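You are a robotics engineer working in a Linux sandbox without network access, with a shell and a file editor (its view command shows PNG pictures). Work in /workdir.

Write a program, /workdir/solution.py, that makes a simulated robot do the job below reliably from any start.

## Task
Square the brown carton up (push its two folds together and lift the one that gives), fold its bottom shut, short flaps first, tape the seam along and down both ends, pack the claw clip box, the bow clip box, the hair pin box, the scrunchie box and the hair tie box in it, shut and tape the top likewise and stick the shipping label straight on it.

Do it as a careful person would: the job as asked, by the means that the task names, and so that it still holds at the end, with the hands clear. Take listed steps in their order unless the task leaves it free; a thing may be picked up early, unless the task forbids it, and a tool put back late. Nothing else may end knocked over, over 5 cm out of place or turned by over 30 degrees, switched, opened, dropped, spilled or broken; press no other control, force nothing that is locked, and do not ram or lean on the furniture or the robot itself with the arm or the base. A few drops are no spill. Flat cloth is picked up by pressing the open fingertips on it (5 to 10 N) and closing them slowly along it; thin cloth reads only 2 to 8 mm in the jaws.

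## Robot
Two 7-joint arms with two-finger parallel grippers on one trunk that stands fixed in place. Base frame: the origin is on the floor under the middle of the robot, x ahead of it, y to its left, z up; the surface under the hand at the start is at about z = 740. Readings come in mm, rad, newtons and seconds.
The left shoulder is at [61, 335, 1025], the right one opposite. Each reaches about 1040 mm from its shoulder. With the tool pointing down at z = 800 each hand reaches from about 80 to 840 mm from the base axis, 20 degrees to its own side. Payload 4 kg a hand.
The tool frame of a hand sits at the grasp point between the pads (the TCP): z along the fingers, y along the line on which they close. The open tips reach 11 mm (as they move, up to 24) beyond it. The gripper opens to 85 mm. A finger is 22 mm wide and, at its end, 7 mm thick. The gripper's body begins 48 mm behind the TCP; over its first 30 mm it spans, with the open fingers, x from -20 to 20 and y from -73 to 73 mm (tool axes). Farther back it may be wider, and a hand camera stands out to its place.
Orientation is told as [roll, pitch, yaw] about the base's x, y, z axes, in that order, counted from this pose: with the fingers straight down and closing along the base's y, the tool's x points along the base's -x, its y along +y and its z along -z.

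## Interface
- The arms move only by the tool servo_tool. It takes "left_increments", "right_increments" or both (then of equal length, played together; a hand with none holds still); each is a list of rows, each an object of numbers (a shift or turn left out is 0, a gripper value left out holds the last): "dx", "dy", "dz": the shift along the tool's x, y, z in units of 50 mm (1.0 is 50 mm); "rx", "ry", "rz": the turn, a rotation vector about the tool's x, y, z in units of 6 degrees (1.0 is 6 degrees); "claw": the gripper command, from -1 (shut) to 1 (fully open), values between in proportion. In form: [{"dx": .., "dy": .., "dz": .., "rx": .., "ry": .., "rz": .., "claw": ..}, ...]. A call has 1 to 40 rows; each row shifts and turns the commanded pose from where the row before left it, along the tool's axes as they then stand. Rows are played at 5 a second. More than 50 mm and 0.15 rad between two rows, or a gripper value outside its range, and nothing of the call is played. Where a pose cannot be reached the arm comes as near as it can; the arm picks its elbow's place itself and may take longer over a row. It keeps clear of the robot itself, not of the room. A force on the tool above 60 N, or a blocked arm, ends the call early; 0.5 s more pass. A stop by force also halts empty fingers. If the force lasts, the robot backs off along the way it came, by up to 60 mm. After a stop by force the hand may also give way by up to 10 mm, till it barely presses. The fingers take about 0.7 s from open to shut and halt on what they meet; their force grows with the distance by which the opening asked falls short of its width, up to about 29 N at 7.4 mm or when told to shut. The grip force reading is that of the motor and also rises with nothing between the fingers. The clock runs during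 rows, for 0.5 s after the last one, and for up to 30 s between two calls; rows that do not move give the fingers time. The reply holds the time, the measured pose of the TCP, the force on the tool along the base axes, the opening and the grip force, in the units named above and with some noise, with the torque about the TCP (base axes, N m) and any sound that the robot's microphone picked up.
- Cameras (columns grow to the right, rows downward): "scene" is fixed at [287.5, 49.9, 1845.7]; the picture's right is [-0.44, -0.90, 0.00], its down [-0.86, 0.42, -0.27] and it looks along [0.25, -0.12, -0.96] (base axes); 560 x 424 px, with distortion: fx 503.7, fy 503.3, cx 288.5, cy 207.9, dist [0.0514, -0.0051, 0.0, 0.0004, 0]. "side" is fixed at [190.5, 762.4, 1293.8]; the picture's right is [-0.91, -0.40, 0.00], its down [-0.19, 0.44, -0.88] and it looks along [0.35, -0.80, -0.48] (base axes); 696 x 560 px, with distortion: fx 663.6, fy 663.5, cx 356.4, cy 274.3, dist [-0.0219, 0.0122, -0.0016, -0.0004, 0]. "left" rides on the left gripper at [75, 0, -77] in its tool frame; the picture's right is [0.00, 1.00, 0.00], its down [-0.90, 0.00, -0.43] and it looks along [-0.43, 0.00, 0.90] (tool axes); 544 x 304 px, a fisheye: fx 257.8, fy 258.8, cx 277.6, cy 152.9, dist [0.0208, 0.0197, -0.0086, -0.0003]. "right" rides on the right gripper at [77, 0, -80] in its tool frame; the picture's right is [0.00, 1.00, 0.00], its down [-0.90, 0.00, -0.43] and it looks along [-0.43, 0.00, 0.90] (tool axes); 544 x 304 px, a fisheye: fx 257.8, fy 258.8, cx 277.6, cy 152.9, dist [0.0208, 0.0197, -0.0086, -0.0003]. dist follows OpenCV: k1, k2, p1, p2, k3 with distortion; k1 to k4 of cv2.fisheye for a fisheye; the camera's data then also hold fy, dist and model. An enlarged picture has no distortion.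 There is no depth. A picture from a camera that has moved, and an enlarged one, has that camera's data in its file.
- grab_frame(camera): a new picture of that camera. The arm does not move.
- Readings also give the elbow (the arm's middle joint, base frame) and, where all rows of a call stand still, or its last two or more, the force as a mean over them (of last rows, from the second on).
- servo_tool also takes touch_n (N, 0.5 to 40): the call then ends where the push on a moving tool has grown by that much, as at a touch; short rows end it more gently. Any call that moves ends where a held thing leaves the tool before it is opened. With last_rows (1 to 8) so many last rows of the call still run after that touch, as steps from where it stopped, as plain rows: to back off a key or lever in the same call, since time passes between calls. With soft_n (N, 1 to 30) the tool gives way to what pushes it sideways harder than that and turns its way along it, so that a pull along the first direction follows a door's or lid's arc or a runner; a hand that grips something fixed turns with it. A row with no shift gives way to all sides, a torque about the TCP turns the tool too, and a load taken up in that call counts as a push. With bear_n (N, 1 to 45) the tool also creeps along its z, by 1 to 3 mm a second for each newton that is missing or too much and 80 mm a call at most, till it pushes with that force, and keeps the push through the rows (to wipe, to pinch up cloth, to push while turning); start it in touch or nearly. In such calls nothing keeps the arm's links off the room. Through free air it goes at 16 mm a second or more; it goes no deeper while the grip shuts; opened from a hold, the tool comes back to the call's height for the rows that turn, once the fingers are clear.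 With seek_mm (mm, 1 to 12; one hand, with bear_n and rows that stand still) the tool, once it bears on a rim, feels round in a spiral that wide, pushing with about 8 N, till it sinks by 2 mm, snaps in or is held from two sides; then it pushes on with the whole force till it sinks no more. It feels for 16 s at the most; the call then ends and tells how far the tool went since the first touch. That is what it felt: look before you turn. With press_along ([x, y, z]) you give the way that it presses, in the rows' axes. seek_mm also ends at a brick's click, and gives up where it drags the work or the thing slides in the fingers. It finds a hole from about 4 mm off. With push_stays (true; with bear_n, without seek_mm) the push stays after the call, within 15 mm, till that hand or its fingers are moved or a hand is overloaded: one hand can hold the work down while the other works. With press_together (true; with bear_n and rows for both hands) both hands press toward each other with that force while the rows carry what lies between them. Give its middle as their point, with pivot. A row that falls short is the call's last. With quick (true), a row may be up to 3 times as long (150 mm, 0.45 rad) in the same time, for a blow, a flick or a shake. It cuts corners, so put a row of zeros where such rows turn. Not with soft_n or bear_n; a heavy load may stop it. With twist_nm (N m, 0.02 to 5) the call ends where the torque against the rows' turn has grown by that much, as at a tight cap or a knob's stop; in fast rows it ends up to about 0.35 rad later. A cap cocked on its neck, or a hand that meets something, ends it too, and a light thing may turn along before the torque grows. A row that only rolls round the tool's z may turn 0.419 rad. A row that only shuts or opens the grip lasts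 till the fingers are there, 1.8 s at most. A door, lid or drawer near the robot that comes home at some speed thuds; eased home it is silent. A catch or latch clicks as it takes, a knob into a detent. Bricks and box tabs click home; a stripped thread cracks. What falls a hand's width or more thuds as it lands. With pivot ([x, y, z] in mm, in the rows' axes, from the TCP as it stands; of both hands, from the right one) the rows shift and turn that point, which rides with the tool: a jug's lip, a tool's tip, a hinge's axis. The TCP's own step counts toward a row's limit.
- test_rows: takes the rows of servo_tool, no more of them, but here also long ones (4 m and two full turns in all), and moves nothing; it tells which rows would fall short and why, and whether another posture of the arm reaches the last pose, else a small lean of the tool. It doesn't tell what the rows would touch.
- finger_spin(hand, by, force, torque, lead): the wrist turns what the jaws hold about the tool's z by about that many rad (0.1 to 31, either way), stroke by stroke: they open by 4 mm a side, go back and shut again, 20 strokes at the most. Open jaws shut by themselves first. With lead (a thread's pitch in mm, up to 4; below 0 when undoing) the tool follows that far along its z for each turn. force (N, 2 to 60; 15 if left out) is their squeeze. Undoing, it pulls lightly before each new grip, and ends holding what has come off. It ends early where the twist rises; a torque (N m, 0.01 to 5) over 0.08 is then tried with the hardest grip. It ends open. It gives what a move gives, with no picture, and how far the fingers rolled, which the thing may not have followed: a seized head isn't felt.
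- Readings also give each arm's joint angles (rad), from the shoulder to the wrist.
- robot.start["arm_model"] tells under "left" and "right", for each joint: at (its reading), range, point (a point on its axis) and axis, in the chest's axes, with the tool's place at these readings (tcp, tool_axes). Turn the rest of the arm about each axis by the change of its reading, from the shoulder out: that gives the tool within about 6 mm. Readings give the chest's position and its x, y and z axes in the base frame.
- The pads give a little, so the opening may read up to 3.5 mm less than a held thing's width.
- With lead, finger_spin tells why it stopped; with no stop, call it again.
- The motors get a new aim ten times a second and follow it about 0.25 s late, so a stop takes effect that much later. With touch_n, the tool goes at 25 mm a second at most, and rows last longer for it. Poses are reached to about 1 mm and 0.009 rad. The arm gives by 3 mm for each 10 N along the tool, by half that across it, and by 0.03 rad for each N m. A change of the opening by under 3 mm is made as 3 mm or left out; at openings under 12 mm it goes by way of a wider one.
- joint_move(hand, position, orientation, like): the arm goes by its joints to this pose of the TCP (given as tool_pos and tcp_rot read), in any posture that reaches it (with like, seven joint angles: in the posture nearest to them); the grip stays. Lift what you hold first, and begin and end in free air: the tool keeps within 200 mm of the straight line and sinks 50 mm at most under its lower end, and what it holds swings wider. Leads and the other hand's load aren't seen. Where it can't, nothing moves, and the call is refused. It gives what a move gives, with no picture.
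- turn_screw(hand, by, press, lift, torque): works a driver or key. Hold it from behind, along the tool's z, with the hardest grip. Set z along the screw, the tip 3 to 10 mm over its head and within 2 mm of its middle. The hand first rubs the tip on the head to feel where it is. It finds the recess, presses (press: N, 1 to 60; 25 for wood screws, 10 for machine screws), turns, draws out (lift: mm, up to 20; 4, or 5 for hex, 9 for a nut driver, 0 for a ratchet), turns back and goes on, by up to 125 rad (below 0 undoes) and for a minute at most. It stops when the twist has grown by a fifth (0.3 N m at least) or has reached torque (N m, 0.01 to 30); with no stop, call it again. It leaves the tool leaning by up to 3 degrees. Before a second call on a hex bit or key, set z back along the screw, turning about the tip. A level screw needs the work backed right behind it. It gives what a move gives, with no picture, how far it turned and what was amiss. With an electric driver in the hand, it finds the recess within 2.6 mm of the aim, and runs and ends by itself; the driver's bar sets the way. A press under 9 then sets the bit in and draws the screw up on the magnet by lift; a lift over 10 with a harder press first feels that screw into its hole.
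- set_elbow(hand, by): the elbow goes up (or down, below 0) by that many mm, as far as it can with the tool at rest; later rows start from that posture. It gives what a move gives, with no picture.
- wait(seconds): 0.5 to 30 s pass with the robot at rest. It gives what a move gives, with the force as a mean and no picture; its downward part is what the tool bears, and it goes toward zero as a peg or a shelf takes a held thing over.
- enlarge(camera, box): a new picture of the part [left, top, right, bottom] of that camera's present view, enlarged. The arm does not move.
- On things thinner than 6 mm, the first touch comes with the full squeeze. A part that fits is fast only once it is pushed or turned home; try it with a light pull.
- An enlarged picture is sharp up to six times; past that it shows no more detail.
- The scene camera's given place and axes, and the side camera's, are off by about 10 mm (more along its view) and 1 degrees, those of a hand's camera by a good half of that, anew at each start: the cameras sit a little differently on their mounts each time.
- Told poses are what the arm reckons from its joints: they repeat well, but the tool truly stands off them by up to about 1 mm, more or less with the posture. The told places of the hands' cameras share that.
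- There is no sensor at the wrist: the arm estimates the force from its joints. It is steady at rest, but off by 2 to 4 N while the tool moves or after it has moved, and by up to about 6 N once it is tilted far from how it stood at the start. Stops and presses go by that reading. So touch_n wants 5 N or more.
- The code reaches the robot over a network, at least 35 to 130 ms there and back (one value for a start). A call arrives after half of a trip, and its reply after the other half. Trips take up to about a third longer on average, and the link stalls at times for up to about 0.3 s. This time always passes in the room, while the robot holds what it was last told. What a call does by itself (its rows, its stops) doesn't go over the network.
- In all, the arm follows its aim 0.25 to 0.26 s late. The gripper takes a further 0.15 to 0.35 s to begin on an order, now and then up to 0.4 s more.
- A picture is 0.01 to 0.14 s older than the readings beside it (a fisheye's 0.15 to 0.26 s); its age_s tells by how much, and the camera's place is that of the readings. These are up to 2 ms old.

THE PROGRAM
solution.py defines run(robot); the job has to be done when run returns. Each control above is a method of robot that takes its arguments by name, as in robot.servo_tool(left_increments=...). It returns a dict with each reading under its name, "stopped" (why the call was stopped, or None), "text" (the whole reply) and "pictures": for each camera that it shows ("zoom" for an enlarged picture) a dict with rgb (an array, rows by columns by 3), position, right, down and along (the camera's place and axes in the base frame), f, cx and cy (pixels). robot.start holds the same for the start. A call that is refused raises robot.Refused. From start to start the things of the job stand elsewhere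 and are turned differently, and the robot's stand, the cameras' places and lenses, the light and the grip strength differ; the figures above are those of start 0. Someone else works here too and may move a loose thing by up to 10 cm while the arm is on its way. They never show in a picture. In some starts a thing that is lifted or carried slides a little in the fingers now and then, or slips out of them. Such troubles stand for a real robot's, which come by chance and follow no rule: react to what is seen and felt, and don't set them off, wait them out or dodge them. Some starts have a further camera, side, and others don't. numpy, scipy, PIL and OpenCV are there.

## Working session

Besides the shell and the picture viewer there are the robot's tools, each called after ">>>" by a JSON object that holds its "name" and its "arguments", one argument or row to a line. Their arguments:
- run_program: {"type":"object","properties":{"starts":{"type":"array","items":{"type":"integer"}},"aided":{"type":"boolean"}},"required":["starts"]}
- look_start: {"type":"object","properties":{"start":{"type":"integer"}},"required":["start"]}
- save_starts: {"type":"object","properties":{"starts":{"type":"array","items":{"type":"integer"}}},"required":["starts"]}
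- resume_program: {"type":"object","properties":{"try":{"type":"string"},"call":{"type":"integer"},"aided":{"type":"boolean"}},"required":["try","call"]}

Start 0 reads:
t: 0.0
left_tool_pos: [537.4, 80.9, 1013.5]
left_tcp_rot: [0.0, 0.0, 0.0]
left_wrist_force: [0.0, 0.0, 0.0]
left_ft_torque: [0.0, 0.0, 0.0]
left_finger_gap: 85.1
left_grip_force: 0.1
left_joint angles: [0.241, 0.62, -0.461, 1.159, 0.265, 1.419, 2.475]
left_elbow: [297.0, 278.0, 1369.0]
right_tool_pos: [490.0, -390.3, 994.5]
right_tcp_rot: [0.002, 0.0, 0.0]
right_wrist_force: [0.0, 0.0, 0.0]
right_ft_torque: [0.0, 0.0, 0.0]
right_finger_gap: 85.1
right_grip_force: 0.0
right_joint angles: [0.475, 0.436, 0.906, 1.627, -0.358, 1.255, -2.642]
right_elbow: [226.0, -253.1, 1404.0]
chest position: [0.2, -0.1, 1024.9]
chest axes: [[1.0, 0.0, 0.0], [0.0, 1.0, 0.0], [0.0, 0.0, 1.0]]
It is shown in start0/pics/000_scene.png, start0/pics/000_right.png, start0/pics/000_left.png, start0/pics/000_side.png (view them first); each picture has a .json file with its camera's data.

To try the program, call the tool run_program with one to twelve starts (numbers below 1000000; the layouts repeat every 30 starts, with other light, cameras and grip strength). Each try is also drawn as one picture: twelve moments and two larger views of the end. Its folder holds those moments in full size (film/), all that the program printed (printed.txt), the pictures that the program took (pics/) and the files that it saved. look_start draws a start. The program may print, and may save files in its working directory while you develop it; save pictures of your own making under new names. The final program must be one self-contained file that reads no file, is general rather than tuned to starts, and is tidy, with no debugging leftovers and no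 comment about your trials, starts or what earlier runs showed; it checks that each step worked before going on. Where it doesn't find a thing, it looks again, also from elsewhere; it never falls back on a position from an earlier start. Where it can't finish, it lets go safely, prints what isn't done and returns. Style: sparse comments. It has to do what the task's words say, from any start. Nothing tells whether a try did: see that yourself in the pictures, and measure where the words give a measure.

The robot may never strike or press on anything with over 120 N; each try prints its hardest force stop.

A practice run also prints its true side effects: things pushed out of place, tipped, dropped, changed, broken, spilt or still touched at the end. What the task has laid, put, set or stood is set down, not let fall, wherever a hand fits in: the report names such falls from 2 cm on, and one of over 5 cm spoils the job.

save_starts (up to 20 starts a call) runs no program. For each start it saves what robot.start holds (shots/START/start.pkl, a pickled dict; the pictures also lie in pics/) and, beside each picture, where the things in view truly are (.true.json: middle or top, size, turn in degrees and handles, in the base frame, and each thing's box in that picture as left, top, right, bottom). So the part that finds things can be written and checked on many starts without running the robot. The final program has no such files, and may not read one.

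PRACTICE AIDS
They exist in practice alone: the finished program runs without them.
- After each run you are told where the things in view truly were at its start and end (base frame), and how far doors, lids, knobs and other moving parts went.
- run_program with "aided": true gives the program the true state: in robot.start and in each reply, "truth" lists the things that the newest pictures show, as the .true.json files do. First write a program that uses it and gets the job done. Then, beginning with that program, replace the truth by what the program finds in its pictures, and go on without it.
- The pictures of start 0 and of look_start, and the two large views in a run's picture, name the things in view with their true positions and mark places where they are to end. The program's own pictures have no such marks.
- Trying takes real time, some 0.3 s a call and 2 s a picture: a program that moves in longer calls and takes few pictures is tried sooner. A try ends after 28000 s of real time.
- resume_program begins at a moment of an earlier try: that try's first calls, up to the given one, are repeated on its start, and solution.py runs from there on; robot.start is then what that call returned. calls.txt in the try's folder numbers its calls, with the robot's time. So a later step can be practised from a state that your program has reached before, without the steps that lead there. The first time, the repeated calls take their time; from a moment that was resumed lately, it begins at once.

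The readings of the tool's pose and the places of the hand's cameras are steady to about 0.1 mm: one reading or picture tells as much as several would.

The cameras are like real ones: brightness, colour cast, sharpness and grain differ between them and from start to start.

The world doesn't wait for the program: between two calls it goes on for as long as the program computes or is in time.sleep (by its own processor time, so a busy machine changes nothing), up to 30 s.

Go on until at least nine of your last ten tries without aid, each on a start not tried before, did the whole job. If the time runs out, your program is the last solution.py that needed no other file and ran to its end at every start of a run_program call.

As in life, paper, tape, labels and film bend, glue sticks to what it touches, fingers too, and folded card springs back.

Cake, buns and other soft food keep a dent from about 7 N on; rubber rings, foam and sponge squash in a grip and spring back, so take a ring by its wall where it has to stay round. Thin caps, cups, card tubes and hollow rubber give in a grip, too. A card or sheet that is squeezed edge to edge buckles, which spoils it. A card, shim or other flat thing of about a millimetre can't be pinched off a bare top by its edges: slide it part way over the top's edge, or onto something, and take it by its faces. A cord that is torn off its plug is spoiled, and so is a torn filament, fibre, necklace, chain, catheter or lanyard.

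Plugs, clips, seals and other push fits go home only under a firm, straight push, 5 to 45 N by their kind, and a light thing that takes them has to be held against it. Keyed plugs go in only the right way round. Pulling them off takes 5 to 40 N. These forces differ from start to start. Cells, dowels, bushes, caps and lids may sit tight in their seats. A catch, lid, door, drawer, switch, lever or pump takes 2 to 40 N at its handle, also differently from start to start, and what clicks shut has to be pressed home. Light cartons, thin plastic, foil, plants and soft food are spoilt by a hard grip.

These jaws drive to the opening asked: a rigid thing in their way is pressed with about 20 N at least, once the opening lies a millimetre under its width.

```bash
cd /workdir; ls -laR . | head -50; nproc; free -g; python3 -V; python3 -c "import cv2, scipy, numpy; print(cv2.__version__, scipy.__version__, numpy.__version__)"; pip list 2>/dev/null
```

```text
.:
total 16
drwxr-xr-x  4 agent agent 4096 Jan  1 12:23 .
drwxr-xr-x 22 root  root  4096 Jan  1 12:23 ..
drwxr-xr-x  2 agent agent 4096 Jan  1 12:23 pics
drwxr-xr-x  3 agent agent 4096 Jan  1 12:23 start0

./pics:
total 8
drwxr-xr-x 2 agent agent 4096 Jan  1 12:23 .
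drwxr-xr-x 4 agent agent 4096 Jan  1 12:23 ..

./start0:
total 12
drwxr-xr-x 3 agent agent 4096 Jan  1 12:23 .
drwxr-xr-x 4 agent agent 4096 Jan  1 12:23 ..
drwxr-xr-x 2 agent agent 4096 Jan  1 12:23 pics

./start0/pics:
total 1468
drwxr-xr-x 2 agent agent   4096 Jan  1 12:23 .
drwxr-xr-x 3 agent agent   4096 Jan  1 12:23 ..
-rw-r--r-- 1 agent agent    268 Jan  1  1970 000_left.json
-rw-r--r-- 1 agent agent 240280 Jan  1  1970 000_left.png
-rw-r--r-- 1 agent agent    272 Jan  1  1970 000_right.json
-rw-r--r-- 1 agent agent 246637 Jan  1  1970 000_right.png
-rw-r--r-- 1 agent agent    269 Jan  1  1970 000_scene.json
-rw-r--r-- 1 agent agent 365219 Jan  1  1970 000_scene.png
-rw-r--r-- 1 agent agent    277 Jan  1  1970 000_side.json
-rw-r--r-- 1 agent agent 618064 Jan  1  1970 000_side.png
2
               total        used        free      shared  buff/cache   available
Mem:               3           0           3           0           0           3
Swap:              0           0           0
Python 3.13.15
4.12.0 1.16.1 2.3.5
```

View /workdir/start0/pics/000_scene.png

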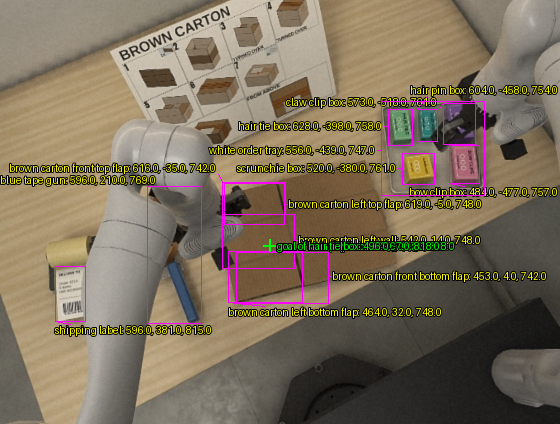

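View /workdir/start0/pics/000_side.png

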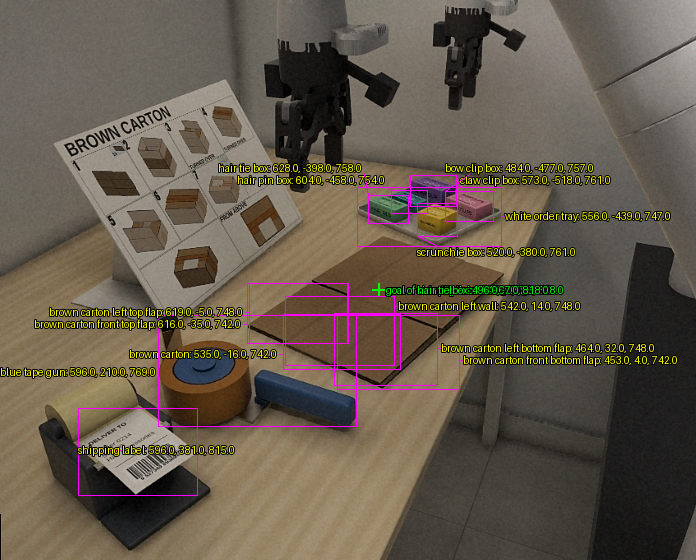

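View /workdir/start0/pics/000_left.png

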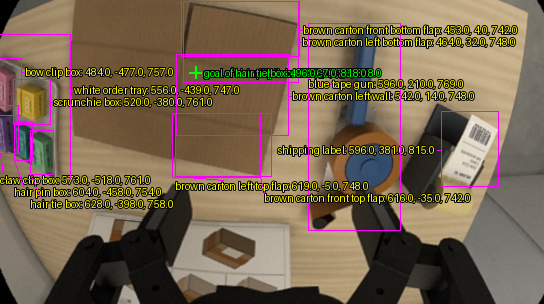

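View /workdir/start0/pics/000_right.png

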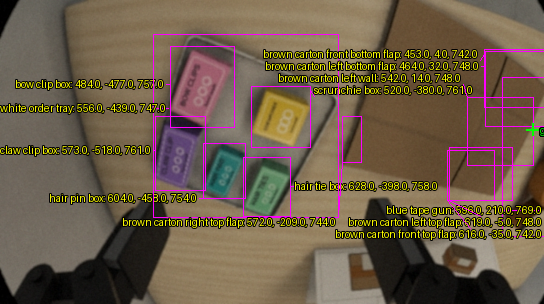

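>>> {"name": "save_starts", "arguments": {
  "starts": [0,1,2,3,4,5,6,7,8,9,10,11,12,13,14,15,16,17,18,19]
}}

```text
shots/0: start.pkl, pics/000_scene.true.json, pics/000_right.true.json, pics/000_left.true.json, pics/000_side.true.json
shots/1: start.pkl, pics/000_scene.true.json, pics/000_right.true.json, pics/000_left.true.json, pics/000_side.true.json
shots/2: start.pkl, pics/000_scene.true.json, pics/000_right.true.json, pics/000_left.true.json, pics/000_side.true.json
shots/3: start.pkl, pics/000_scene.true.json, pics/000_right.true.json, pics/000_left.true.json, pics/000_side.true.json
shots/4: start.pkl, pics/000_scene.true.json, pics/000_right.true.json, pics/000_left.true.json, pics/000_side.true.json
shots/5: start.pkl, pics/000_scene.true.json, pics/000_right.true.json, pics/000_left.true.json, pics/000_side.true.json
shots/6: start.pkl, pics/000_scene.true.json, pics/000_right.true.json, pics/000_left.true.json, pics/000_side.true.json
shots/7: start.pkl, pics/000_scene.true.json, pics/000_right.true.json, pics/000_left.true.json, pics/000_side.true.json
shots/8: start.pkl, pics/000_scene.true.json, pics/000_right.true.json, pics/000_left.true.json, pics/000_side.true.json
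shots/9: start.pkl, pics/000_scene.true.json, pics/000_right.true.json, pics/000_left.true.json, pics/000_side.true.json
shots/10: start.pkl, pics/000_scene.true.json, pics/000_right.true.json, pics/000_left.true.json, pics/000_side.true.json
shots/11: start.pkl, pics/000_scene.true.json, pics/000_right.true.json, pics/000_left.true.json, pics/000_side.true.json
shots/12: start.pkl, pics/000_scene.true.json, pics/000_right.true.json, pics/000_left.true.json, pics/000_side.true.json
shots/13: start.pkl, pics/000_scene.true.json, pics/000_right.true.json, pics/000_left.true.json, pics/000_side.true.json
shots/14: start.pkl, pics/000_scene.true.json, pics/000_right.true.json, pics/000_left.true.json, pics/000_side.true.json
shots/15: start.pkl, pics/000_scene.true.json, pics/000_right.true.json, pics/000_left.true.json, pics/000_side.true.json
shots/16: start.pkl, pics/000_scene.true.json, pics/000_right.true.json, pics/000_left.true.json, pics/000_side.true.json
shots/17: start.pkl, pics/000_scene.true.json, pics/000_right.true.json, pics/000_left.true.json, pics/000_side.true.json
shots/18: start.pkl, pics/000_scene.true.json, pics/000_right.true.json, pics/000_left.true.json, pics/000_side.true.json
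shots/19: start.pkl, pics/000_scene.true.json, pics/000_right.true.json, pics/000_left.true.json, pics/000_side.true.json
```

```bash
cd /workdir; cat start0/pics/*.json; ls shots shots/0 shots/0/pics; cat shots/0/pics/*scene*.true.json
```

```text
{"position": [462.9, 81.6, 1090.1], "right": [-0.0006, 1.0, 0.001], "down": [0.9027, 0.0001, 0.4302], "along": [0.4302, 0.0012, -0.9027], "f": 257.8, "cx": 277.6, "cy": 152.9, "fy": 258.8, "dist": [0.0208, 0.0197, -0.0086, -0.0003], "model": "fisheye", "age_s": 0.176}{"position": [413.2, -390.6, 1074.3], "right": [-0.0004, 1.0, 0.0018], "down": [0.9033, -0.0004, 0.4291], "along": [0.4291, 0.0018, -0.9033], "f": 257.8, "cx": 277.6, "cy": 152.9, "fy": 258.8, "dist": [0.0208, 0.0197, -0.0086, -0.0003], "model": "fisheye", "age_s": 0.177}{"position": [287.5, 49.9, 1845.7], "right": [-0.4409, -0.8975, 0.0], "down": [-0.8631, 0.424, -0.2745], "along": [0.2463, -0.121, -0.9616], "f": 503.7, "cx": 288.5, "cy": 207.9, "fy": 503.3, "dist": [0.0514, -0.0051, 0.0, 0.0004, 0], "model": "radial", "age_s": 0.099}{"position": [190.5, 762.4, 1293.8], "right": [-0.9149, -0.4038, 0.0], "down": [-0.1931, 0.4375, -0.8783], "along": [0.3546, -0.8035, -0.4782], "f": 663.6, "cx": 356.4, "cy": 274.3, "fy": 663.5, "dist": [-0.0219, 0.0122, -0.0016, -0.0004, 0], "model": "radial", "age_s": 0.032}shots:
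0
1
10
11
12
13
14
15
16
17
18
19
2
3
4
5
6
7
8
9

shots/0:
pics
start.pkl

shots/0/pics:
000_left.json
000_left.png
000_left.true.json
000_right.json
000_right.png
000_right.true.json
000_scene.json
000_scene.png
000_scene.true.json
000_side.json
000_side.png
000_side.true.json
{"time_s": 0.0, "things": [{"name": "brown carton", "centre": [535.0, -16.0, 742.0], "size": [210.0, 91.0, 4.0], "yaw": -103.0, "tilt": 0, "foot_top_z": [740.0, 743.0]}, {"name": "claw clip box", "centre": [573.0, -518.0, 761.0], "size": [85.0, 46.0, 34.0], "yaw": 158.0, "tilt": 0, "foot_top_z": [744.0, 778.0], "box": [443, 103, 475, 144]}, {"name": "brown carton inside", "top": [496.0, -7.0, 818.0], "size": [198.0, 138.0], "yaw": -103.0}, {"name": "bow clip box", "centre": [484.0, -477.0, 757.0], "size": [80.0, 50.0, 26.0], "yaw": 153.0, "tilt": 0, "foot_top_z": [744.0, 770.0], "box": [449, 145, 479, 183]}, {"name": "hair pin box", "centre": [604.0, -458.0, 754.0], "size": [70.0, 36.0, 20.0], "yaw": 154.0, "tilt": 0, "foot_top_z": [744.0, 764.0], "box": [417, 109, 437, 141]}, {"name": "scrunchie box", "centre": [520.0, -380.0, 761.0], "size": [54.0, 54.0, 34.0], "yaw": 160.0, "tilt": 0, "foot_top_z": [744.0, 778.0], "box": [402, 153, 434, 184]}, {"name": "hair tie box", "centre": [628.0, -398.0, 758.0], "size": [75.0, 40.0, 28.0], "yaw": 157.0, "tilt": 0, "foot_top_z": [744.0, 772.0], "box": [388, 109, 412, 145]}, {"name": "shipping label", "centre": [596.0, 381.0, 815.0], "size": [70.0, 100.0, 0.0], "yaw": -107.0, "tilt": 0, "foot_top_z": [813.0, 816.0], "box": [55, 266, 85, 321]}, {"name": "white order tray", "centre": [556.0, -439.0, 747.0], "size": [215.0, 205.0, 14.0], "yaw": 156.0, "tilt": 0, "foot_top_z": [740.0, 754.0], "box": [381, 101, 484, 195]}, {"name": "brown carton left wall", "centre":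 [542.0, 14.0, 748.0], "moves": "turns", "axis": [-0.97, 0.23, 0.0], "pivot": [525.0, -59.0, 749.0], "now": 2.0, "shut_open": [90.0, 0.0], "box": [222, 214, 294, 268]}, {"name": "brown carton left bottom flap", "centre": [464.0, 32.0, 748.0], "handles": [[429.0, 15.0, 749.0]], "moves": "turns", "axis": [-0.23, -0.97, 0.03], "pivot": [501.0, 23.0, 748.0], "now": 0.0, "shut_open": [90.0, 0.0], "box": [228, 251, 302, 302]}, {"name": "blue tape gun", "centre": [596.0, 210.0, 769.0], "size": [307.0, 125.0, 58.0], "yaw": -3.0, "tilt": 0, "foot_top_z": [740.0, 798.0], "handles": [[501.0, 197.0, 769.0]], "box": [147, 186, 201, 323]}, {"name": "brown carton left top flap", "centre": [619.0, -5.0, 748.0], "handles": [[648.0, -11.0, 748.0]], "moves": "turns", "axis": [0.23, 0.97, -0.03], "pivot": [582.0, 4.0, 748.0], "now": 0.0, "shut_open": [90.0, 0.0], "box": [224, 183, 284, 224]}, {"name": "brown carton front bottom flap", "centre": [453.0, 4.0, 742.0], "handles": [[432.0, 43.0, 742.0]], "moves": "turns", "axis": [0.23, 0.97, 0.0], "pivot": [490.0, -5.0, 742.0], "now": 0.0, "shut_open": [90.0, 0.0], "box": [236, 252, 328, 303]}, {"name": "brown carton front top flap", "centre": [616.0, -35.0, 742.0], "handles": [[645.0, -42.0, 742.0]], "moves": "turns", "axis": [-0.23, -0.97, 0.0], "pivot": [579.0, -26.0, 742.0], "now": 0.0, "shut_open": [90.0, 0.0], "box": [222, 182, 285, 214]}, {"name": "brown carton right top flap", "centre": [572.0, -209.0, 744.0], "handles": [[600.0, -216.0, 744.0]], "moves": "turns", "axis": [-0.23, -0.97, 0.03], "pivot": [534.0, -200.0, 744.0], "now": -0.0, "shut_open": [90.0, 0.0]}]}
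```

>>> {"name": "save_starts", "arguments": {
  "starts": [20,21,22,23,24,25,26,27,28,29]
}}

```text
shots/20: start.pkl, pics/000_scene.true.json, pics/000_right.true.json, pics/000_left.true.json, pics/000_side.true.json
shots/21: start.pkl, pics/000_scene.true.json, pics/000_right.true.json, pics/000_left.true.json, pics/000_side.true.json
shots/22: start.pkl, pics/000_scene.true.json, pics/000_right.true.json, pics/000_left.true.json, pics/000_side.true.json
shots/23: start.pkl, pics/000_scene.true.json, pics/000_right.true.json, pics/000_left.true.json, pics/000_side.true.json
shots/24: start.pkl, pics/000_scene.true.json, pics/000_right.true.json, pics/000_left.true.json, pics/000_side.true.json
shots/25: start.pkl, pics/000_scene.true.json, pics/000_right.true.json, pics/000_left.true.json, pics/000_side.true.json
shots/26: start.pkl, pics/000_scene.true.json, pics/000_right.true.json, pics/000_left.true.json, pics/000_side.true.json
shots/27: start.pkl, pics/000_scene.true.json, pics/000_right.true.json, pics/000_left.true.json, pics/000_side.true.json
shots/28: start.pkl, pics/000_scene.true.json, pics/000_right.true.json, pics/000_left.true.json, pics/000_side.true.json
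shots/29: start.pkl, pics/000_scene.true.json, pics/000_right.true.json, pics/000_left.true.json, pics/000_side.true.json
```

```bash
cd /workdir; python3 -c "
import pickle, json
s=pickle.load(open('shots/0/start.pkl','rb'))
for k,v in s.items():
    if k=='pictures':
        for c,p in v.items(): print(c,{a:(b if a!='rgb' else b.shape) for a,b in p.items()})
    else: print(k,repr(v))
for c in ['side','left','right']:
    t=json.load(open(f'shots/0/pics/000_{c}.true.json'))
    print(c,[x['name'] for x in t['things']])
"
python3 - <<'E'
import json,glob
for i in range(20):
    d={}
    for f in glob.glob(f'/workdir/shots/{i}/pics/*.true.json'):
        for t in json.load(open(f))['things']: d[t['name']]=t
    print(i, len(glob.glob(f'/workdir/shots/{i}/pics/*.true.json')))
    for n,t in d.items():
        if 'size' in t: print('   ',n,t.get('centre',t.get('top')),t['size'],t['yaw'],t.get('foot_top_z'),t.get('handles',''))
E
```

```text
stopped None
text 't: 0.0\nleft_tool_pos: [537.4, 80.9, 1013.5]\nleft_tcp_rot: [0.0, 0.0, 0.0]\nleft_wrist_force: [0.0, 0.0, 0.0]\nleft_ft_torque: [0.0, 0.0, 0.0]\nleft_finger_gap: 85.1\nleft_grip_force: 0.1\nleft_joint angles: [0.241, 0.62, -0.461, 1.159, 0.265, 1.419, 2.475]\nleft_elbow: [297.0, 278.0, 1369.0]\nright_tool_pos: [490.0, -390.3, 994.5]\nright_tcp_rot: [0.002, 0.0, 0.0]\nright_wrist_force: [0.0, 0.0, 0.0]\nright_ft_torque: [0.0, 0.0, 0.0]\nright_finger_gap: 85.1\nright_grip_force: 0.0\nright_joint angles: [0.475, 0.436, 0.906, 1.627, -0.358, 1.255, -2.642]\nright_elbow: [226.0, -253.1, 1404.0]\nchest position: [0.2, -0.1, 1024.9]\nchest axes: [[1.0, 0.0, 0.0], [0.0, 1.0, 0.0], [0.0, 0.0, 1.0]]'
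t 0.0
left_tool_pos [537.4, 80.9, 1013.5]
left_tcp_rot [0.0, 0.0, 0.0]
left_wrist_force [0.0, 0.0, 0.0]
left_ft_torque [0.0, 0.0, 0.0]
left_finger_gap 85.1
left_grip_force 0.1
left_joint angles [0.241, 0.62, -0.461, 1.159, 0.265, 1.419, 2.475]
left_elbow [297.0, 278.0, 1369.0]
right_tool_pos [490.0, -390.3, 994.5]
right_tcp_rot [0.002, 0.0, 0.0]
right_wrist_force [0.0, 0.0, 0.0]
right_ft_torque [0.0, 0.0, 0.0]
right_finger_gap 85.1
right_grip_force 0.0
right_joint angles [0.475, 0.436, 0.906, 1.627, -0.358, 1.255, -2.642]
right_elbow [226.0, -253.1, 1404.0]
chest position [0.2, -0.1, 1024.9]
chest axes [[1.0, 0.0, 0.0], [0.0, 1.0, 0.0], [0.0, 0.0, 1.0]]
scene {'position': array([ 287.5,   49.9, 1845.7]), 'right': array([-0.4409, -0.8975,  0.    ]), 'down': array([-0.8631,  0.424 , -0.2745]), 'along': array([ 0.2463, -0.121 , -0.9616]), 'f': 503.7, 'cx': 288.5, 'cy': 207.9, 'fy': 503.3, 'dist': array([ 0.0514, -0.0051,  0.    ,  0.0004,  0.    ]), 'model': 'radial', 'age_s': 0.099, 'rgb': (424, 560, 3)}
right {'position': array([ 413.2, -390.6, 1074.3]), 'right': array([-4.0e-04,  1.0e+00,  1.8e-03]), 'down': array([ 9.033e-01, -4.000e-04,  4.291e-01]), 'along': array([ 0.4291,  0.0018, -0.9033]), 'f': 257.8, 'cx': 277.6, 'cy': 152.9, 'fy': 258.8, 'dist': array([ 0.0208,  0.0197, -0.0086, -0.0003]), 'model': 'fisheye', 'age_s': 0.177, 'rgb': (304, 544, 3)}
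left {'position': array([ 462.9,   81.6, 1090.1]), 'right': array([-6.e-04,  1.e+00,  1.e-03]), 'down': array([9.027e-01, 1.000e-04, 4.302e-01]), 'along': array([ 0.4302,  0.0012, -0.9027]), 'f': 257.8, 'cx': 277.6, 'cy': 152.9, 'fy': 258.8, 'dist': array([ 0.0208,  0.0197, -0.0086, -0.0003]), 'model': 'fisheye', 'age_s': 0.176, 'rgb': (304, 544, 3)}
side {'position': array([ 190.5,  762.4, 1293.8]), 'right': array([-0.9149, -0.4038,  0.    ]), 'down': array([-0.1931,  0.4375, -0.8783]), 'along': array([ 0.3546, -0.8035, -0.4782]), 'f': 663.6, 'cx': 356.4, 'cy': 274.3, 'fy': 663.5, 'dist': array([-0.0219,  0.0122, -0.0016, -0.0004,  0.    ]), 'model': 'radial', 'age_s': 0.032, 'rgb': (560, 696, 3)}
arm_model {'left': {'at': [0.24086, 0.62046, -0.46094, 1.15838, 0.26494, 1.4193, 2.47575], 'range': [[-3.05433, 3.05433], [-2.19911, 2.19911], [-3.05433, 3.05433], [0.03491, 2.53073], [-3.05433, 3.05433], [-2.04204, 2.04204], [-3.05433, 3.05433]], 'point': [[60.0, 330.0, -128.4], [61.3, 335.2, 0.0], [181.6, 312.2, 171.2], [296.8, 278.1, 344.0], [455.2, 145.8, 314.2], [537.5, 81.0, 298.2], [537.4, 80.9, 130.7]], 'axis': [[0.0, 0.0, -1.0], [0.2385, 0.9712, 0.0], [0.5646, -0.1386, 0.8136], [0.565, 0.7835, -0.2586], [0.7775, -0.6105, -0.1509], [0.6176, 0.7865, 0.0002], [0.0001, 0.0001, -1.0]], 'slides': [False, False, False, False, False, False, False], 'tcp': [537.4, 80.9, -11.3], 'tool_axes': [[-1.0, -0.0002, -0.0001], [-0.0002, 1.0, 0.0001], [0.0001, 0.0001, -1.0]]}, 'right': {'at': [0.47525, 0.43633, 0.9067, 1.62717, -0.35814, 1.25542, -2.6426], 'range': [[-3.05433, 3.05433], [-2.19911, 2.19911], [-3.05433, 3.05433], [0.03491, 2.53073], [-3.05433, 3.05433], [-2.04204, 2.04204], [-3.05433, 3.05433]], 'point': [[60.0, -330.0, -128.4], [62.5, -334.8, 0.0], [144.4, -299.8, 190.7],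 [225.8, -253.5, 379.2], [401.9, -342.7, 312.2], [490.4, -390.7, 279.2], [490.3, -390.4, 111.8]], 'axis': [[0.0, 0.0, 1.0], [-0.4576, 0.8892, 0.0], [-0.3758, -0.1934, -0.9063], [0.3525, 0.8746, -0.3328], [-0.8344, 0.4548, 0.3112], [0.4787, 0.878, 0.0004], [0.0009, -0.0009, 1.0]], 'slides': [False, False, False, False, False, False, False], 'tcp': [490.2, -390.3, -30.3], 'tool_axes': [[-1.0, 0.0001, 0.0009], [0.0001, 1.0, 0.0009], [-0.0009, 0.0009, -1.0]]}}
side ['brown carton', 'claw clip box', 'brown carton inside', 'bow clip box', 'hair pin box', 'scrunchie box', 'hair tie box', 'shipping label', 'white order tray', 'brown carton left wall', 'brown carton left bottom flap', 'blue tape gun', 'brown carton left top flap', 'brown carton front bottom flap', 'brown carton front top flap', 'brown carton right top flap']
left ['brown carton', 'claw clip box', 'brown carton inside', 'bow clip box', 'hair pin box', 'scrunchie box', 'hair tie box', 'shipping label', 'white order tray', 'brown carton left wall', 'brown carton left bottom flap', 'blue tape gun', 'brown carton left top flap', 'brown carton front bottom flap', 'brown carton front top flap', 'brown carton right top flap']
right ['brown carton', 'claw clip box', 'brown carton inside', 'bow clip box', 'hair pin box', 'scrunchie box', 'hair tie box', 'shipping label', 'white order tray', 'brown carton left wall', 'brown carton left bottom flap', 'blue tape gun', 'brown carton left top flap', 'brown carton front bottom flap', 'brown carton front top flap', 'brown carton right top flap']
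0 4
    brown carton [535.0, -16.0, 742.0] [210.0, 91.0, 4.0] -103.0 [740.0, 743.0] 
    claw clip box [573.0, -518.0, 761.0] [85.0, 46.0, 34.0] 158.0 [744.0, 778.0] 
    brown carton inside [496.0, -7.0, 818.0] [198.0, 138.0] -103.0 None 
    bow clip box [484.0, -477.0, 757.0] [80.0, 50.0, 26.0] 153.0 [744.0, 770.0] 
    hair pin box [604.0, -458.0, 754.0] [70.0, 36.0, 20.0] 154.0 [744.0, 764.0] 
    scrunchie box [520.0, -380.0, 761.0] [54.0, 54.0, 34.0] 160.0 [744.0, 778.0] 
    hair tie box [628.0, -398.0, 758.0] [75.0, 40.0, 28.0] 157.0 [744.0, 772.0] 
    shipping label [596.0, 381.0, 815.0] [70.0, 100.0, 0.0] -107.0 [813.0, 816.0] 
    white order tray [556.0, -439.0, 747.0] [215.0, 205.0, 14.0] 156.0 [740.0, 754.0] 
    blue tape gun [596.0, 210.0, 769.0] [307.0, 125.0, 58.0] -3.0 [740.0, 798.0] [[501.0, 197.0, 769.0]]
1 4
    brown carton [383.0, -13.0, 742.0] [210.0, 91.0, 4.0] -76.0 [740.0, 743.0] 
    claw clip box [395.0, -437.0, 761.0] [85.0, 46.0, 34.0] 43.0 [744.0, 778.0] 
    brown carton inside [345.0, -22.0, 818.0] [198.0, 138.0] -76.0 None 
    bow clip box [470.0, -375.0, 757.0] [80.0, 50.0, 26.0] 38.0 [744.0, 770.0] 
    hair pin box [436.0, -491.0, 754.0] [70.0, 36.0, 20.0] 39.0 [744.0, 764.0] 
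    scrunchie box [543.0, -449.0, 761.0] [54.0, 54.0, 34.0] 45.0 [744.0, 778.0] 
    hair tie box [480.0, -538.0, 758.0] [75.0, 40.0, 28.0] 42.0 [744.0, 772.0] 
    shipping label [467.0, 376.0, 815.0] [70.0, 100.0, 0.0] -100.0 [813.0, 816.0] 
    white order tray [474.0, -456.0, 747.0] [215.0, 205.0, 14.0] 41.0 [740.0, 754.0] 
    carton leaflet [733.0, -28.0, 873.0] [420.0, 193.0, 265.0] -77.0 [740.0, 1005.0] 
2 4
    brown carton [441.0, -56.0, 742.0] [210.0, 91.0, 4.0] -131.0 [740.0, 743.0] 
    claw clip box [390.0, -412.0, 761.0] [85.0, 46.0, 34.0] 58.0 [744.0, 778.0] 
    brown carton inside [411.0, -30.0, 818.0] [198.0, 138.0] -131.0 None 
    bow clip box [446.0, -331.0, 757.0] [80.0, 50.0, 26.0] 53.0 [744.0, 770.0] 
    hair pin box [445.0, -453.0, 754.0] [70.0, 36.0, 20.0] 54.0 [744.0, 764.0] 
    scrunchie box [536.0, -384.0, 761.0] [54.0, 54.0, 34.0] 60.0 [744.0, 778.0] 
    hair tie box [499.0, -487.0, 758.0] [75.0, 40.0, 28.0] 57.0 [744.0, 772.0] 
    shipping label [471.0, 407.0, 815.0] [70.0, 100.0, 0.0] -112.0 [813.0, 816.0] 
    white order tray [472.0, -408.0, 747.0] [215.0, 205.0, 14.0] 56.0 [740.0, 754.0] 
3 4
    brown carton [474.0, -54.0, 742.0] [210.0, 91.0, 4.0] -96.0 [740.0, 743.0] 
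    claw clip box [339.0, -457.0, 761.0] [85.0, 46.0, 34.0] 77.0 [744.0, 778.0] 
    brown carton inside [435.0, -50.0, 818.0] [198.0, 138.0] -96.0 None 
    bow clip box [367.0, -363.0, 757.0] [80.0, 50.0, 26.0] 72.0 [744.0, 770.0] 
    hair pin box [404.0, -479.0, 754.0] [70.0, 36.0, 20.0] 73.0 [744.0, 764.0] 
    scrunchie box [469.0, -384.0, 761.0] [54.0, 54.0, 34.0] 79.0 [744.0, 778.0] 
    hair tie box [466.0, -494.0, 758.0] [75.0, 40.0, 28.0] 76.0 [744.0, 772.0] 
    shipping label [509.0, 334.0, 815.0] [70.0, 100.0, 0.0] -81.0 [813.0, 816.0] 
    blue tape gun [484.0, 188.0, 769.0] [307.0, 125.0, 58.0] 1.0 [740.0, 798.0] [[391.0, 170.0, 769.0]]
    white order tray [416.0, -428.0, 747.0] [215.0, 205.0, 14.0] 75.0 [740.0, 754.0] 
4 4
    brown carton [532.0, 1.0, 742.0] [210.0, 91.0, 4.0] -103.0 [740.0, 743.0] 
    claw clip box [652.0, -396.0, 761.0] [85.0, 46.0, 34.0] -5.0 [744.0, 778.0] 
    brown carton inside [493.0, 10.0, 818.0] [198.0, 138.0] -103.0 None 
    bow clip box [749.0, -410.0, 757.0] [80.0, 50.0, 26.0] -10.0 [744.0, 770.0] 
    hair pin box [639.0, -463.0, 754.0] [70.0, 36.0, 20.0] -9.0 [744.0, 764.0] 
    scrunchie box [742.0, -514.0, 761.0] [54.0, 54.0, 34.0] -3.0 [744.0, 778.0] 
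    hair tie box [633.0, -527.0, 758.0] [75.0, 40.0, 28.0] -6.0 [744.0, 772.0] 
    shipping label [600.0, 380.0, 815.0] [70.0, 100.0, 0.0] -110.0 [813.0, 816.0] 
    blue tape gun [533.0, 207.0, 769.0] [307.0, 125.0, 58.0] 0.0 [740.0, 798.0] [[439.0, 189.0, 769.0]]
5 4
    brown carton [537.0, 28.0, 742.0] [210.0, 91.0, 4.0] -95.0 [740.0, 743.0] 
    claw clip box [455.0, -306.0, 761.0] [85.0, 46.0, 34.0] 1.0 [744.0, 778.0] 
    brown carton inside [497.0, 31.0, 818.0] [198.0, 138.0] -95.0 None 
    bow clip box [553.0, -309.0, 757.0] [80.0, 50.0, 26.0] -4.0 [744.0, 770.0] 
    hair pin box [450.0, -374.0, 754.0] [70.0, 36.0, 20.0] -3.0 [744.0, 764.0] 
    scrunchie box [558.0, -413.0, 761.0] [54.0, 54.0, 34.0] 3.0 [744.0, 778.0] 
    hair tie box [451.0, -438.0, 758.0] [75.0, 40.0, 28.0] 0.0 [744.0, 772.0] 
    shipping label [524.0, 439.0, 815.0] [70.0, 100.0, 0.0] -74.0 [813.0, 816.0] 
    white order tray [502.0, -373.0, 747.0] [215.0, 205.0, 14.0] -1.0 [740.0, 754.0] 
    blue tape gun [533.0, 298.0, 769.0] [307.0, 125.0, 58.0] 0.0 [740.0, 798.0] [[440.0, 281.0, 769.0]]
6 4
    brown carton [460.0, 4.0, 742.0] [210.0, 91.0, 4.0] -62.0 [740.0, 743.0] 
    claw clip box [459.0, -417.0, 761.0] [85.0, 46.0, 34.0] 47.0 [744.0, 778.0] 
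    brown carton inside [425.0, -14.0, 818.0] [198.0, 138.0] -62.0 None 
    bow clip box [529.0, -349.0, 757.0] [80.0, 50.0, 26.0] 42.0 [744.0, 770.0] 
    hair pin box [504.0, -468.0, 754.0] [70.0, 36.0, 20.0] 43.0 [744.0, 764.0] 
    scrunchie box [607.0, -418.0, 761.0] [54.0, 54.0, 34.0] 49.0 [744.0, 778.0] 
    hair tie box [551.0, -512.0, 758.0] [75.0, 40.0, 28.0] 46.0 [744.0, 772.0] 
    shipping label [502.0, 393.0, 815.0] [70.0, 100.0, 0.0] -65.0 [813.0, 816.0] 
    white order tray [539.0, -430.0, 747.0] [215.0, 205.0, 14.0] 45.0 [740.0, 754.0] 
    blue tape gun [440.0, 233.0, 769.0] [307.0, 125.0, 58.0] 4.0 [740.0, 798.0] [[348.0, 209.0, 769.0]]
7 4
    brown carton [469.0, 49.0, 742.0] [210.0, 91.0, 4.0] -96.0 [740.0, 743.0] 
    claw clip box [562.0, -418.0, 761.0] [85.0, 46.0, 34.0] -171.0 [744.0, 778.0] 
    brown carton inside [430.0, 54.0, 818.0] [198.0, 138.0] -96.0 None 
    bow clip box [464.0, -428.0, 757.0] [80.0, 50.0, 26.0] -176.0 [744.0, 770.0] 
    hair pin box [557.0, -350.0, 754.0] [70.0, 36.0, 20.0] -175.0 [744.0, 764.0] 
    scrunchie box [446.0, -326.0, 761.0] [54.0, 54.0, 34.0] -169.0 [744.0, 778.0] 
    hair tie box [548.0, -287.0, 758.0] [75.0, 40.0, 28.0] -172.0 [744.0, 772.0] 
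    shipping label [531.0, 478.0, 815.0] [70.0, 100.0, 0.0] -97.0 [813.0, 816.0] 
    white order tray [506.0, -358.0, 747.0] [215.0, 205.0, 14.0] -173.0 [740.0, 754.0] 
8 4
    brown carton [546.0, 103.0, 742.0] [210.0, 91.0, 4.0] -104.0 [740.0, 743.0] 
    claw clip box [478.0, -246.0, 761.0] [85.0, 46.0, 34.0] -33.0 [744.0, 778.0] 
    brown carton inside [508.0, 113.0, 818.0] [198.0, 138.0] -104.0 None 
    bow clip box [557.0, -304.0, 757.0] [80.0, 50.0, 26.0] -38.0 [744.0, 770.0] 
    hair pin box [436.0, -300.0, 754.0] [70.0, 36.0, 20.0] -37.0 [744.0, 764.0] 
    scrunchie box [503.0, -392.0, 761.0] [54.0, 54.0, 34.0] -31.0 [744.0, 778.0] 
    hair tie box [401.0, -353.0, 758.0] [75.0, 40.0, 28.0] -34.0 [744.0, 772.0] 
    shipping label [541.0, 439.0, 815.0] [70.0, 100.0, 0.0] -91.0 [813.0, 816.0] 
    white order tray [479.0, -328.0, 747.0] [215.0, 205.0, 14.0] -35.0 [740.0, 754.0] 
9 4
    brown carton [488.0, 5.0, 742.0] [210.0, 91.0, 4.0] -91.0 [740.0, 743.0] 
    claw clip box [539.0, -319.0, 761.0] [85.0, 46.0, 34.0] -9.0 [744.0, 778.0] 
    brown carton inside [449.0, 5.0, 818.0] [198.0, 138.0] -91.0 None 
    bow clip box [635.0, -339.0, 757.0] [80.0, 50.0, 26.0] -14.0 [744.0, 770.0] 
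    hair pin box [522.0, -385.0, 754.0] [70.0, 36.0, 20.0] -13.0 [744.0, 764.0] 
    scrunchie box [621.0, -443.0, 761.0] [54.0, 54.0, 34.0] -7.0 [744.0, 778.0] 
    hair tie box [512.0, -448.0, 758.0] [75.0, 40.0, 28.0] -10.0 [744.0, 772.0] 
    shipping label [480.0, 457.0, 815.0] [70.0, 100.0, 0.0] -100.0 [813.0, 816.0] 
    white order tray [574.0, -393.0, 747.0] [215.0, 205.0, 14.0] -11.0 [740.0, 754.0] 
    blue tape gun [449.0, 284.0, 769.0] [307.0, 125.0, 58.0] -2.0 [740.0, 798.0] [[355.0, 270.0, 769.0]]
    carton leaflet [764.0, 65.0, 873.0] [420.0, 193.0, 265.0] -97.0 [740.0, 1005.0] 
10 4
    brown carton [471.0, 47.0, 742.0] [210.0, 91.0, 4.0] -99.0 [740.0, 743.0] 
    claw clip box [464.0, -434.0, 761.0] [85.0, 46.0, 34.0] 78.0 [744.0, 778.0] 
    brown carton inside [432.0, 54.0, 818.0] [198.0, 138.0] -99.0 None 
    bow clip box [489.0, -339.0, 757.0] [80.0, 50.0, 26.0] 73.0 [744.0, 770.0] 
    hair pin box [529.0, -454.0, 754.0] [70.0, 36.0, 20.0] 74.0 [744.0, 764.0] 
    scrunchie box [591.0, -358.0, 761.0] [54.0, 54.0, 34.0] 80.0 [744.0, 778.0] 
    hair tie box [591.0, -467.0, 758.0] [75.0, 40.0, 28.0] 77.0 [744.0, 772.0] 
    shipping label [502.0, 423.0, 815.0] [70.0, 100.0, 0.0] -105.0 [813.0, 816.0] 
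    blue tape gun [486.0, 242.0, 769.0] [307.0, 125.0, 58.0] 0.0 [740.0, 798.0] [[392.0, 225.0, 769.0]]
    white order tray [539.0, -403.0, 747.0] [215.0, 205.0, 14.0] 76.0 [740.0, 754.0] 
11 4
    claw clip box [673.0, -412.0, 761.0] [85.0, 46.0, 34.0] 175.0 [744.0, 778.0] 
    brown carton inside [555.0, 141.0, 818.0] [198.0, 138.0] -88.0 None 
    bow clip box [576.0, -398.0, 757.0] [80.0, 50.0, 26.0] 170.0 [744.0, 770.0] 
    hair pin box [686.0, -345.0, 754.0] [70.0, 36.0, 20.0] 171.0 [744.0, 764.0] 
    scrunchie box [583.0, -294.0, 761.0] [54.0, 54.0, 34.0] 177.0 [744.0, 778.0] 
    hair tie box [691.0, -281.0, 758.0] [75.0, 40.0, 28.0] 174.0 [744.0, 772.0] 
    shipping label [651.0, 509.0, 815.0] [70.0, 100.0, 0.0] -104.0 [813.0, 816.0] 
    blue tape gun [616.0, 334.0, 769.0] [307.0, 125.0, 58.0] -1.0 [740.0, 798.0] [[522.0, 318.0, 769.0]]
12 4
    brown carton [541.0, -48.0, 742.0] [210.0, 91.0, 4.0] -82.0 [740.0, 743.0] 
    claw clip box [607.0, -433.0, 761.0] [85.0, 46.0, 34.0] -95.0 [744.0, 778.0] 
    brown carton inside [502.0, -54.0, 818.0] [198.0, 138.0] -82.0 None 
    bow clip box [593.0, -530.0, 757.0] [80.0, 50.0, 26.0] -100.0 [744.0, 770.0] 
    hair pin box [540.0, -420.0, 754.0] [70.0, 36.0, 20.0] -99.0 [744.0, 764.0] 
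    scrunchie box [489.0, -523.0, 761.0] [54.0, 54.0, 34.0] -93.0 [744.0, 778.0] 
    hair tie box [476.0, -415.0, 758.0] [75.0, 40.0, 28.0] -96.0 [744.0, 772.0] 
    shipping label [614.0, 347.0, 815.0] [70.0, 100.0, 0.0] -97.0 [813.0, 816.0] 
    white order tray [536.0, -472.0, 747.0] [215.0, 205.0, 14.0] -97.0 [740.0, 754.0] 
    blue tape gun [534.0, 199.0, 769.0] [307.0, 125.0, 58.0] 0.0 [740.0, 798.0] [[440.0, 182.0, 769.0]]
13 4
    brown carton [440.0, 16.0, 742.0] [210.0, 91.0, 4.0] -98.0 [740.0, 743.0] 
    claw clip box [645.0, -408.0, 761.0] [85.0, 46.0, 34.0] -163.0 [744.0, 778.0] 
    brown carton inside [401.0, 21.0, 818.0] [198.0, 138.0] -98.0 None 
    bow clip box [550.0, -431.0, 757.0] [80.0, 50.0, 26.0] -168.0 [744.0, 770.0] 
    hair pin box [632.0, -341.0, 754.0] [70.0, 36.0, 20.0] -167.0 [744.0, 764.0] 
    scrunchie box [518.0, -332.0, 761.0] [54.0, 54.0, 34.0] -161.0 [744.0, 778.0] 
    hair tie box [614.0, -280.0, 758.0] [75.0, 40.0, 28.0] -164.0 [744.0, 772.0] 
    shipping label [477.0, 453.0, 815.0] [70.0, 100.0, 0.0] -103.0 [813.0, 816.0] 
    white order tray [582.0, -356.0, 747.0] [215.0, 205.0, 14.0] -165.0 [740.0, 754.0] 
    blue tape gun [483.0, 261.0, 769.0] [307.0, 125.0, 58.0] -15.0 [740.0, 798.0] [[388.0, 270.0, 769.0]]
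    carton leaflet [776.0, 54.0, 873.0] [420.0, 193.0, 265.0] -86.0 [740.0, 1005.0] 
14 4
    brown carton [505.0, 66.0, 742.0] [210.0, 91.0, 4.0] -123.0 [740.0, 743.0] 
    claw clip box [682.0, -422.0, 761.0] [85.0, 46.0, 34.0] -130.0 [744.0, 778.0] 
    brown carton inside [472.0, 88.0, 818.0] [198.0, 138.0] -123.0 None 
    bow clip box [615.0, -493.0, 757.0] [80.0, 50.0, 26.0] -135.0 [744.0, 770.0] 
    hair pin box [635.0, -373.0, 754.0] [70.0, 36.0, 20.0] -134.0 [744.0, 764.0] 
    scrunchie box [534.0, -427.0, 761.0] [54.0, 54.0, 34.0] -128.0 [744.0, 778.0] 
    hair tie box [586.0, -331.0, 758.0] [75.0, 40.0, 28.0] -131.0 [744.0, 772.0] 
    shipping label [534.0, 466.0, 815.0] [70.0, 100.0, 0.0] -80.0 [813.0, 816.0] 
    blue tape gun [532.0, 293.0, 769.0] [307.0, 125.0, 58.0] -3.0 [740.0, 798.0] [[438.0, 281.0, 769.0]]
15 4
    brown carton [444.0, -99.0, 742.0] [210.0, 91.0, 4.0] -100.0 [740.0, 743.0] 
    claw clip box [323.0, -484.0, 761.0] [85.0, 46.0, 34.0] 43.0 [744.0, 778.0] 
    brown carton inside [405.0, -92.0, 818.0] [198.0, 138.0] -100.0 None 
    bow clip box [398.0, -422.0, 757.0] [80.0, 50.0, 26.0] 38.0 [744.0, 770.0] 
    hair pin box [364.0, -538.0, 754.0] [70.0, 36.0, 20.0] 39.0 [744.0, 764.0] 
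    scrunchie box [471.0, -497.0, 761.0] [54.0, 54.0, 34.0] 45.0 [744.0, 778.0] 
    hair tie box [407.0, -585.0, 758.0] [75.0, 40.0, 28.0] 42.0 [744.0, 772.0] 
    shipping label [437.0, 361.0, 815.0] [70.0, 100.0, 0.0] -93.0 [813.0, 816.0] 
    white order tray [402.0, -503.0, 747.0] [215.0, 205.0, 14.0] 41.0 [740.0, 754.0] 
    carton leaflet [713.0, -112.0, 873.0] [420.0, 193.0, 265.0] -94.0 [740.0, 1005.0] 
16 4
    brown carton [525.0, 92.0, 742.0] [210.0, 91.0, 4.0] -81.0 [740.0, 743.0] 
    claw clip box [407.0, -312.0, 761.0] [85.0, 46.0, 34.0] 13.0 [744.0, 778.0] 
    brown carton inside [486.0, 85.0, 818.0] [198.0, 138.0] -81.0 None 
    bow clip box [503.0, -295.0, 757.0] [80.0, 50.0, 26.0] 8.0 [744.0, 770.0] 
    hair pin box [416.0, -380.0, 754.0] [70.0, 36.0, 20.0] 9.0 [744.0, 764.0] 
    scrunchie box [529.0, -396.0, 761.0] [54.0, 54.0, 34.0] 15.0 [744.0, 778.0] 
    hair tie box [430.0, -442.0, 758.0] [75.0, 40.0, 28.0] 12.0 [744.0, 772.0] 
    shipping label [555.0, 476.0, 815.0] [70.0, 100.0, 0.0] -110.0 [813.0, 816.0] 
    white order tray [466.0, -368.0, 747.0] [215.0, 205.0, 14.0] 11.0 [740.0, 754.0] 
    blue tape gun [500.0, 301.0, 769.0] [307.0, 125.0, 58.0] -1.0 [740.0, 798.0] [[407.0, 285.0, 769.0]]
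17 4
    brown carton [470.0, 13.0, 742.0] [210.0, 91.0, 4.0] -84.0 [740.0, 743.0] 
    claw clip box [603.0, -483.0, 761.0] [85.0, 46.0, 34.0] 164.0 [744.0, 778.0] 
    brown carton inside [430.0, 9.0, 818.0] [198.0, 138.0] -84.0 None 
    bow clip box [511.0, -451.0, 757.0] [80.0, 50.0, 26.0] 159.0 [744.0, 770.0] 
    hair pin box [628.0, -420.0, 754.0] [70.0, 36.0, 20.0] 160.0 [744.0, 764.0] 
    scrunchie box [537.0, -350.0, 761.0] [54.0, 54.0, 34.0] 166.0 [744.0, 778.0] 
    hair tie box [646.0, -358.0, 758.0] [75.0, 40.0, 28.0] 163.0 [744.0, 772.0] 
    shipping label [484.0, 403.0, 815.0] [70.0, 100.0, 0.0] -94.0 [813.0, 816.0] 
18 4
    brown carton [616.0, 81.0, 742.0] [210.0, 91.0, 4.0] -127.0 [740.0, 743.0] 
    claw clip box [463.0, -416.0, 761.0] [85.0, 46.0, 34.0] 88.0 [744.0, 778.0] 
    brown carton inside [584.0, 105.0, 818.0] [198.0, 138.0] -127.0 None 
    bow clip box [471.0, -318.0, 757.0] [80.0, 50.0, 26.0] 83.0 [744.0, 770.0] 
    hair pin box [530.0, -424.0, 754.0] [70.0, 36.0, 20.0] 84.0 [744.0, 764.0] 
    scrunchie box [575.0, -319.0, 761.0] [54.0, 54.0, 34.0] 90.0 [744.0, 778.0] 
    hair tie box [594.0, -426.0, 758.0] [75.0, 40.0, 28.0] 87.0 [744.0, 772.0] 
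    shipping label [604.0, 439.0, 815.0] [70.0, 100.0, 0.0] -98.0 [813.0, 816.0] 
    blue tape gun [551.0, 283.0, 769.0] [307.0, 125.0, 58.0] -1.0 [740.0, 798.0] [[458.0, 267.0, 769.0]]
    white order tray [532.0, -372.0, 747.0] [215.0, 205.0, 14.0] 86.0 [740.0, 754.0] 
19 4
    brown carton [600.0, -1.0, 742.0] [210.0, 91.0, 4.0] -74.0 [740.0, 743.0] 
    claw clip box [652.0, -525.0, 761.0] [85.0, 46.0, 34.0] -171.0 [744.0, 778.0] 
    brown carton inside [562.0, -12.0, 818.0] [198.0, 138.0] -74.0 None 
    bow clip box [554.0, -536.0, 757.0] [80.0, 50.0, 26.0] -176.0 [744.0, 770.0] 
    hair pin box [647.0, -457.0, 754.0] [70.0, 36.0, 20.0] -175.0 [744.0, 764.0] 
    scrunchie box [535.0, -433.0, 761.0] [54.0, 54.0, 34.0] -169.0 [744.0, 778.0] 
    hair tie box [637.0, -394.0, 758.0] [75.0, 40.0, 28.0] -172.0 [744.0, 772.0] 
    shipping label [606.0, 362.0, 815.0] [70.0, 100.0, 0.0] -84.0 [813.0, 816.0] 
    white order tray [596.0, -466.0, 747.0] [215.0, 205.0, 14.0] -173.0 [740.0, 754.0] 
    blue tape gun [577.0, 221.0, 769.0] [307.0, 125.0, 58.0] 1.0 [740.0, 798.0] [[483.0, 203.0, 769.0]]
```

```bash
cd /workdir; cat > solution.py <<'E'
import numpy as np
from PIL import Image
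def run(robot):
    print([m for m in dir(robot) if not m.startswith('_')])
    print(robot.start.keys())
    for t in robot.start.get('truth',[]): print(t)
    r=robot.enlarge(camera='side', box=[40,70,320,320]); print(r['text'], r.keys())
    print({k:v for k,v in r['pictures']['zoom'].items() if k!='rgb'}, r['pictures']['zoom']['rgb'].shape)
    robot.enlarge(camera='side', box=[140,290,370,440])
    robot.enlarge(camera='side', box=[30,360,230,560])
    robot.enlarge(camera='side', box=[240,230,520,400])
    robot.enlarge(camera='scene', box=[100,0,340,160])
    robot.enlarge(camera='left', box=[290,10,420,240])
E
```

```text
(no output)
```

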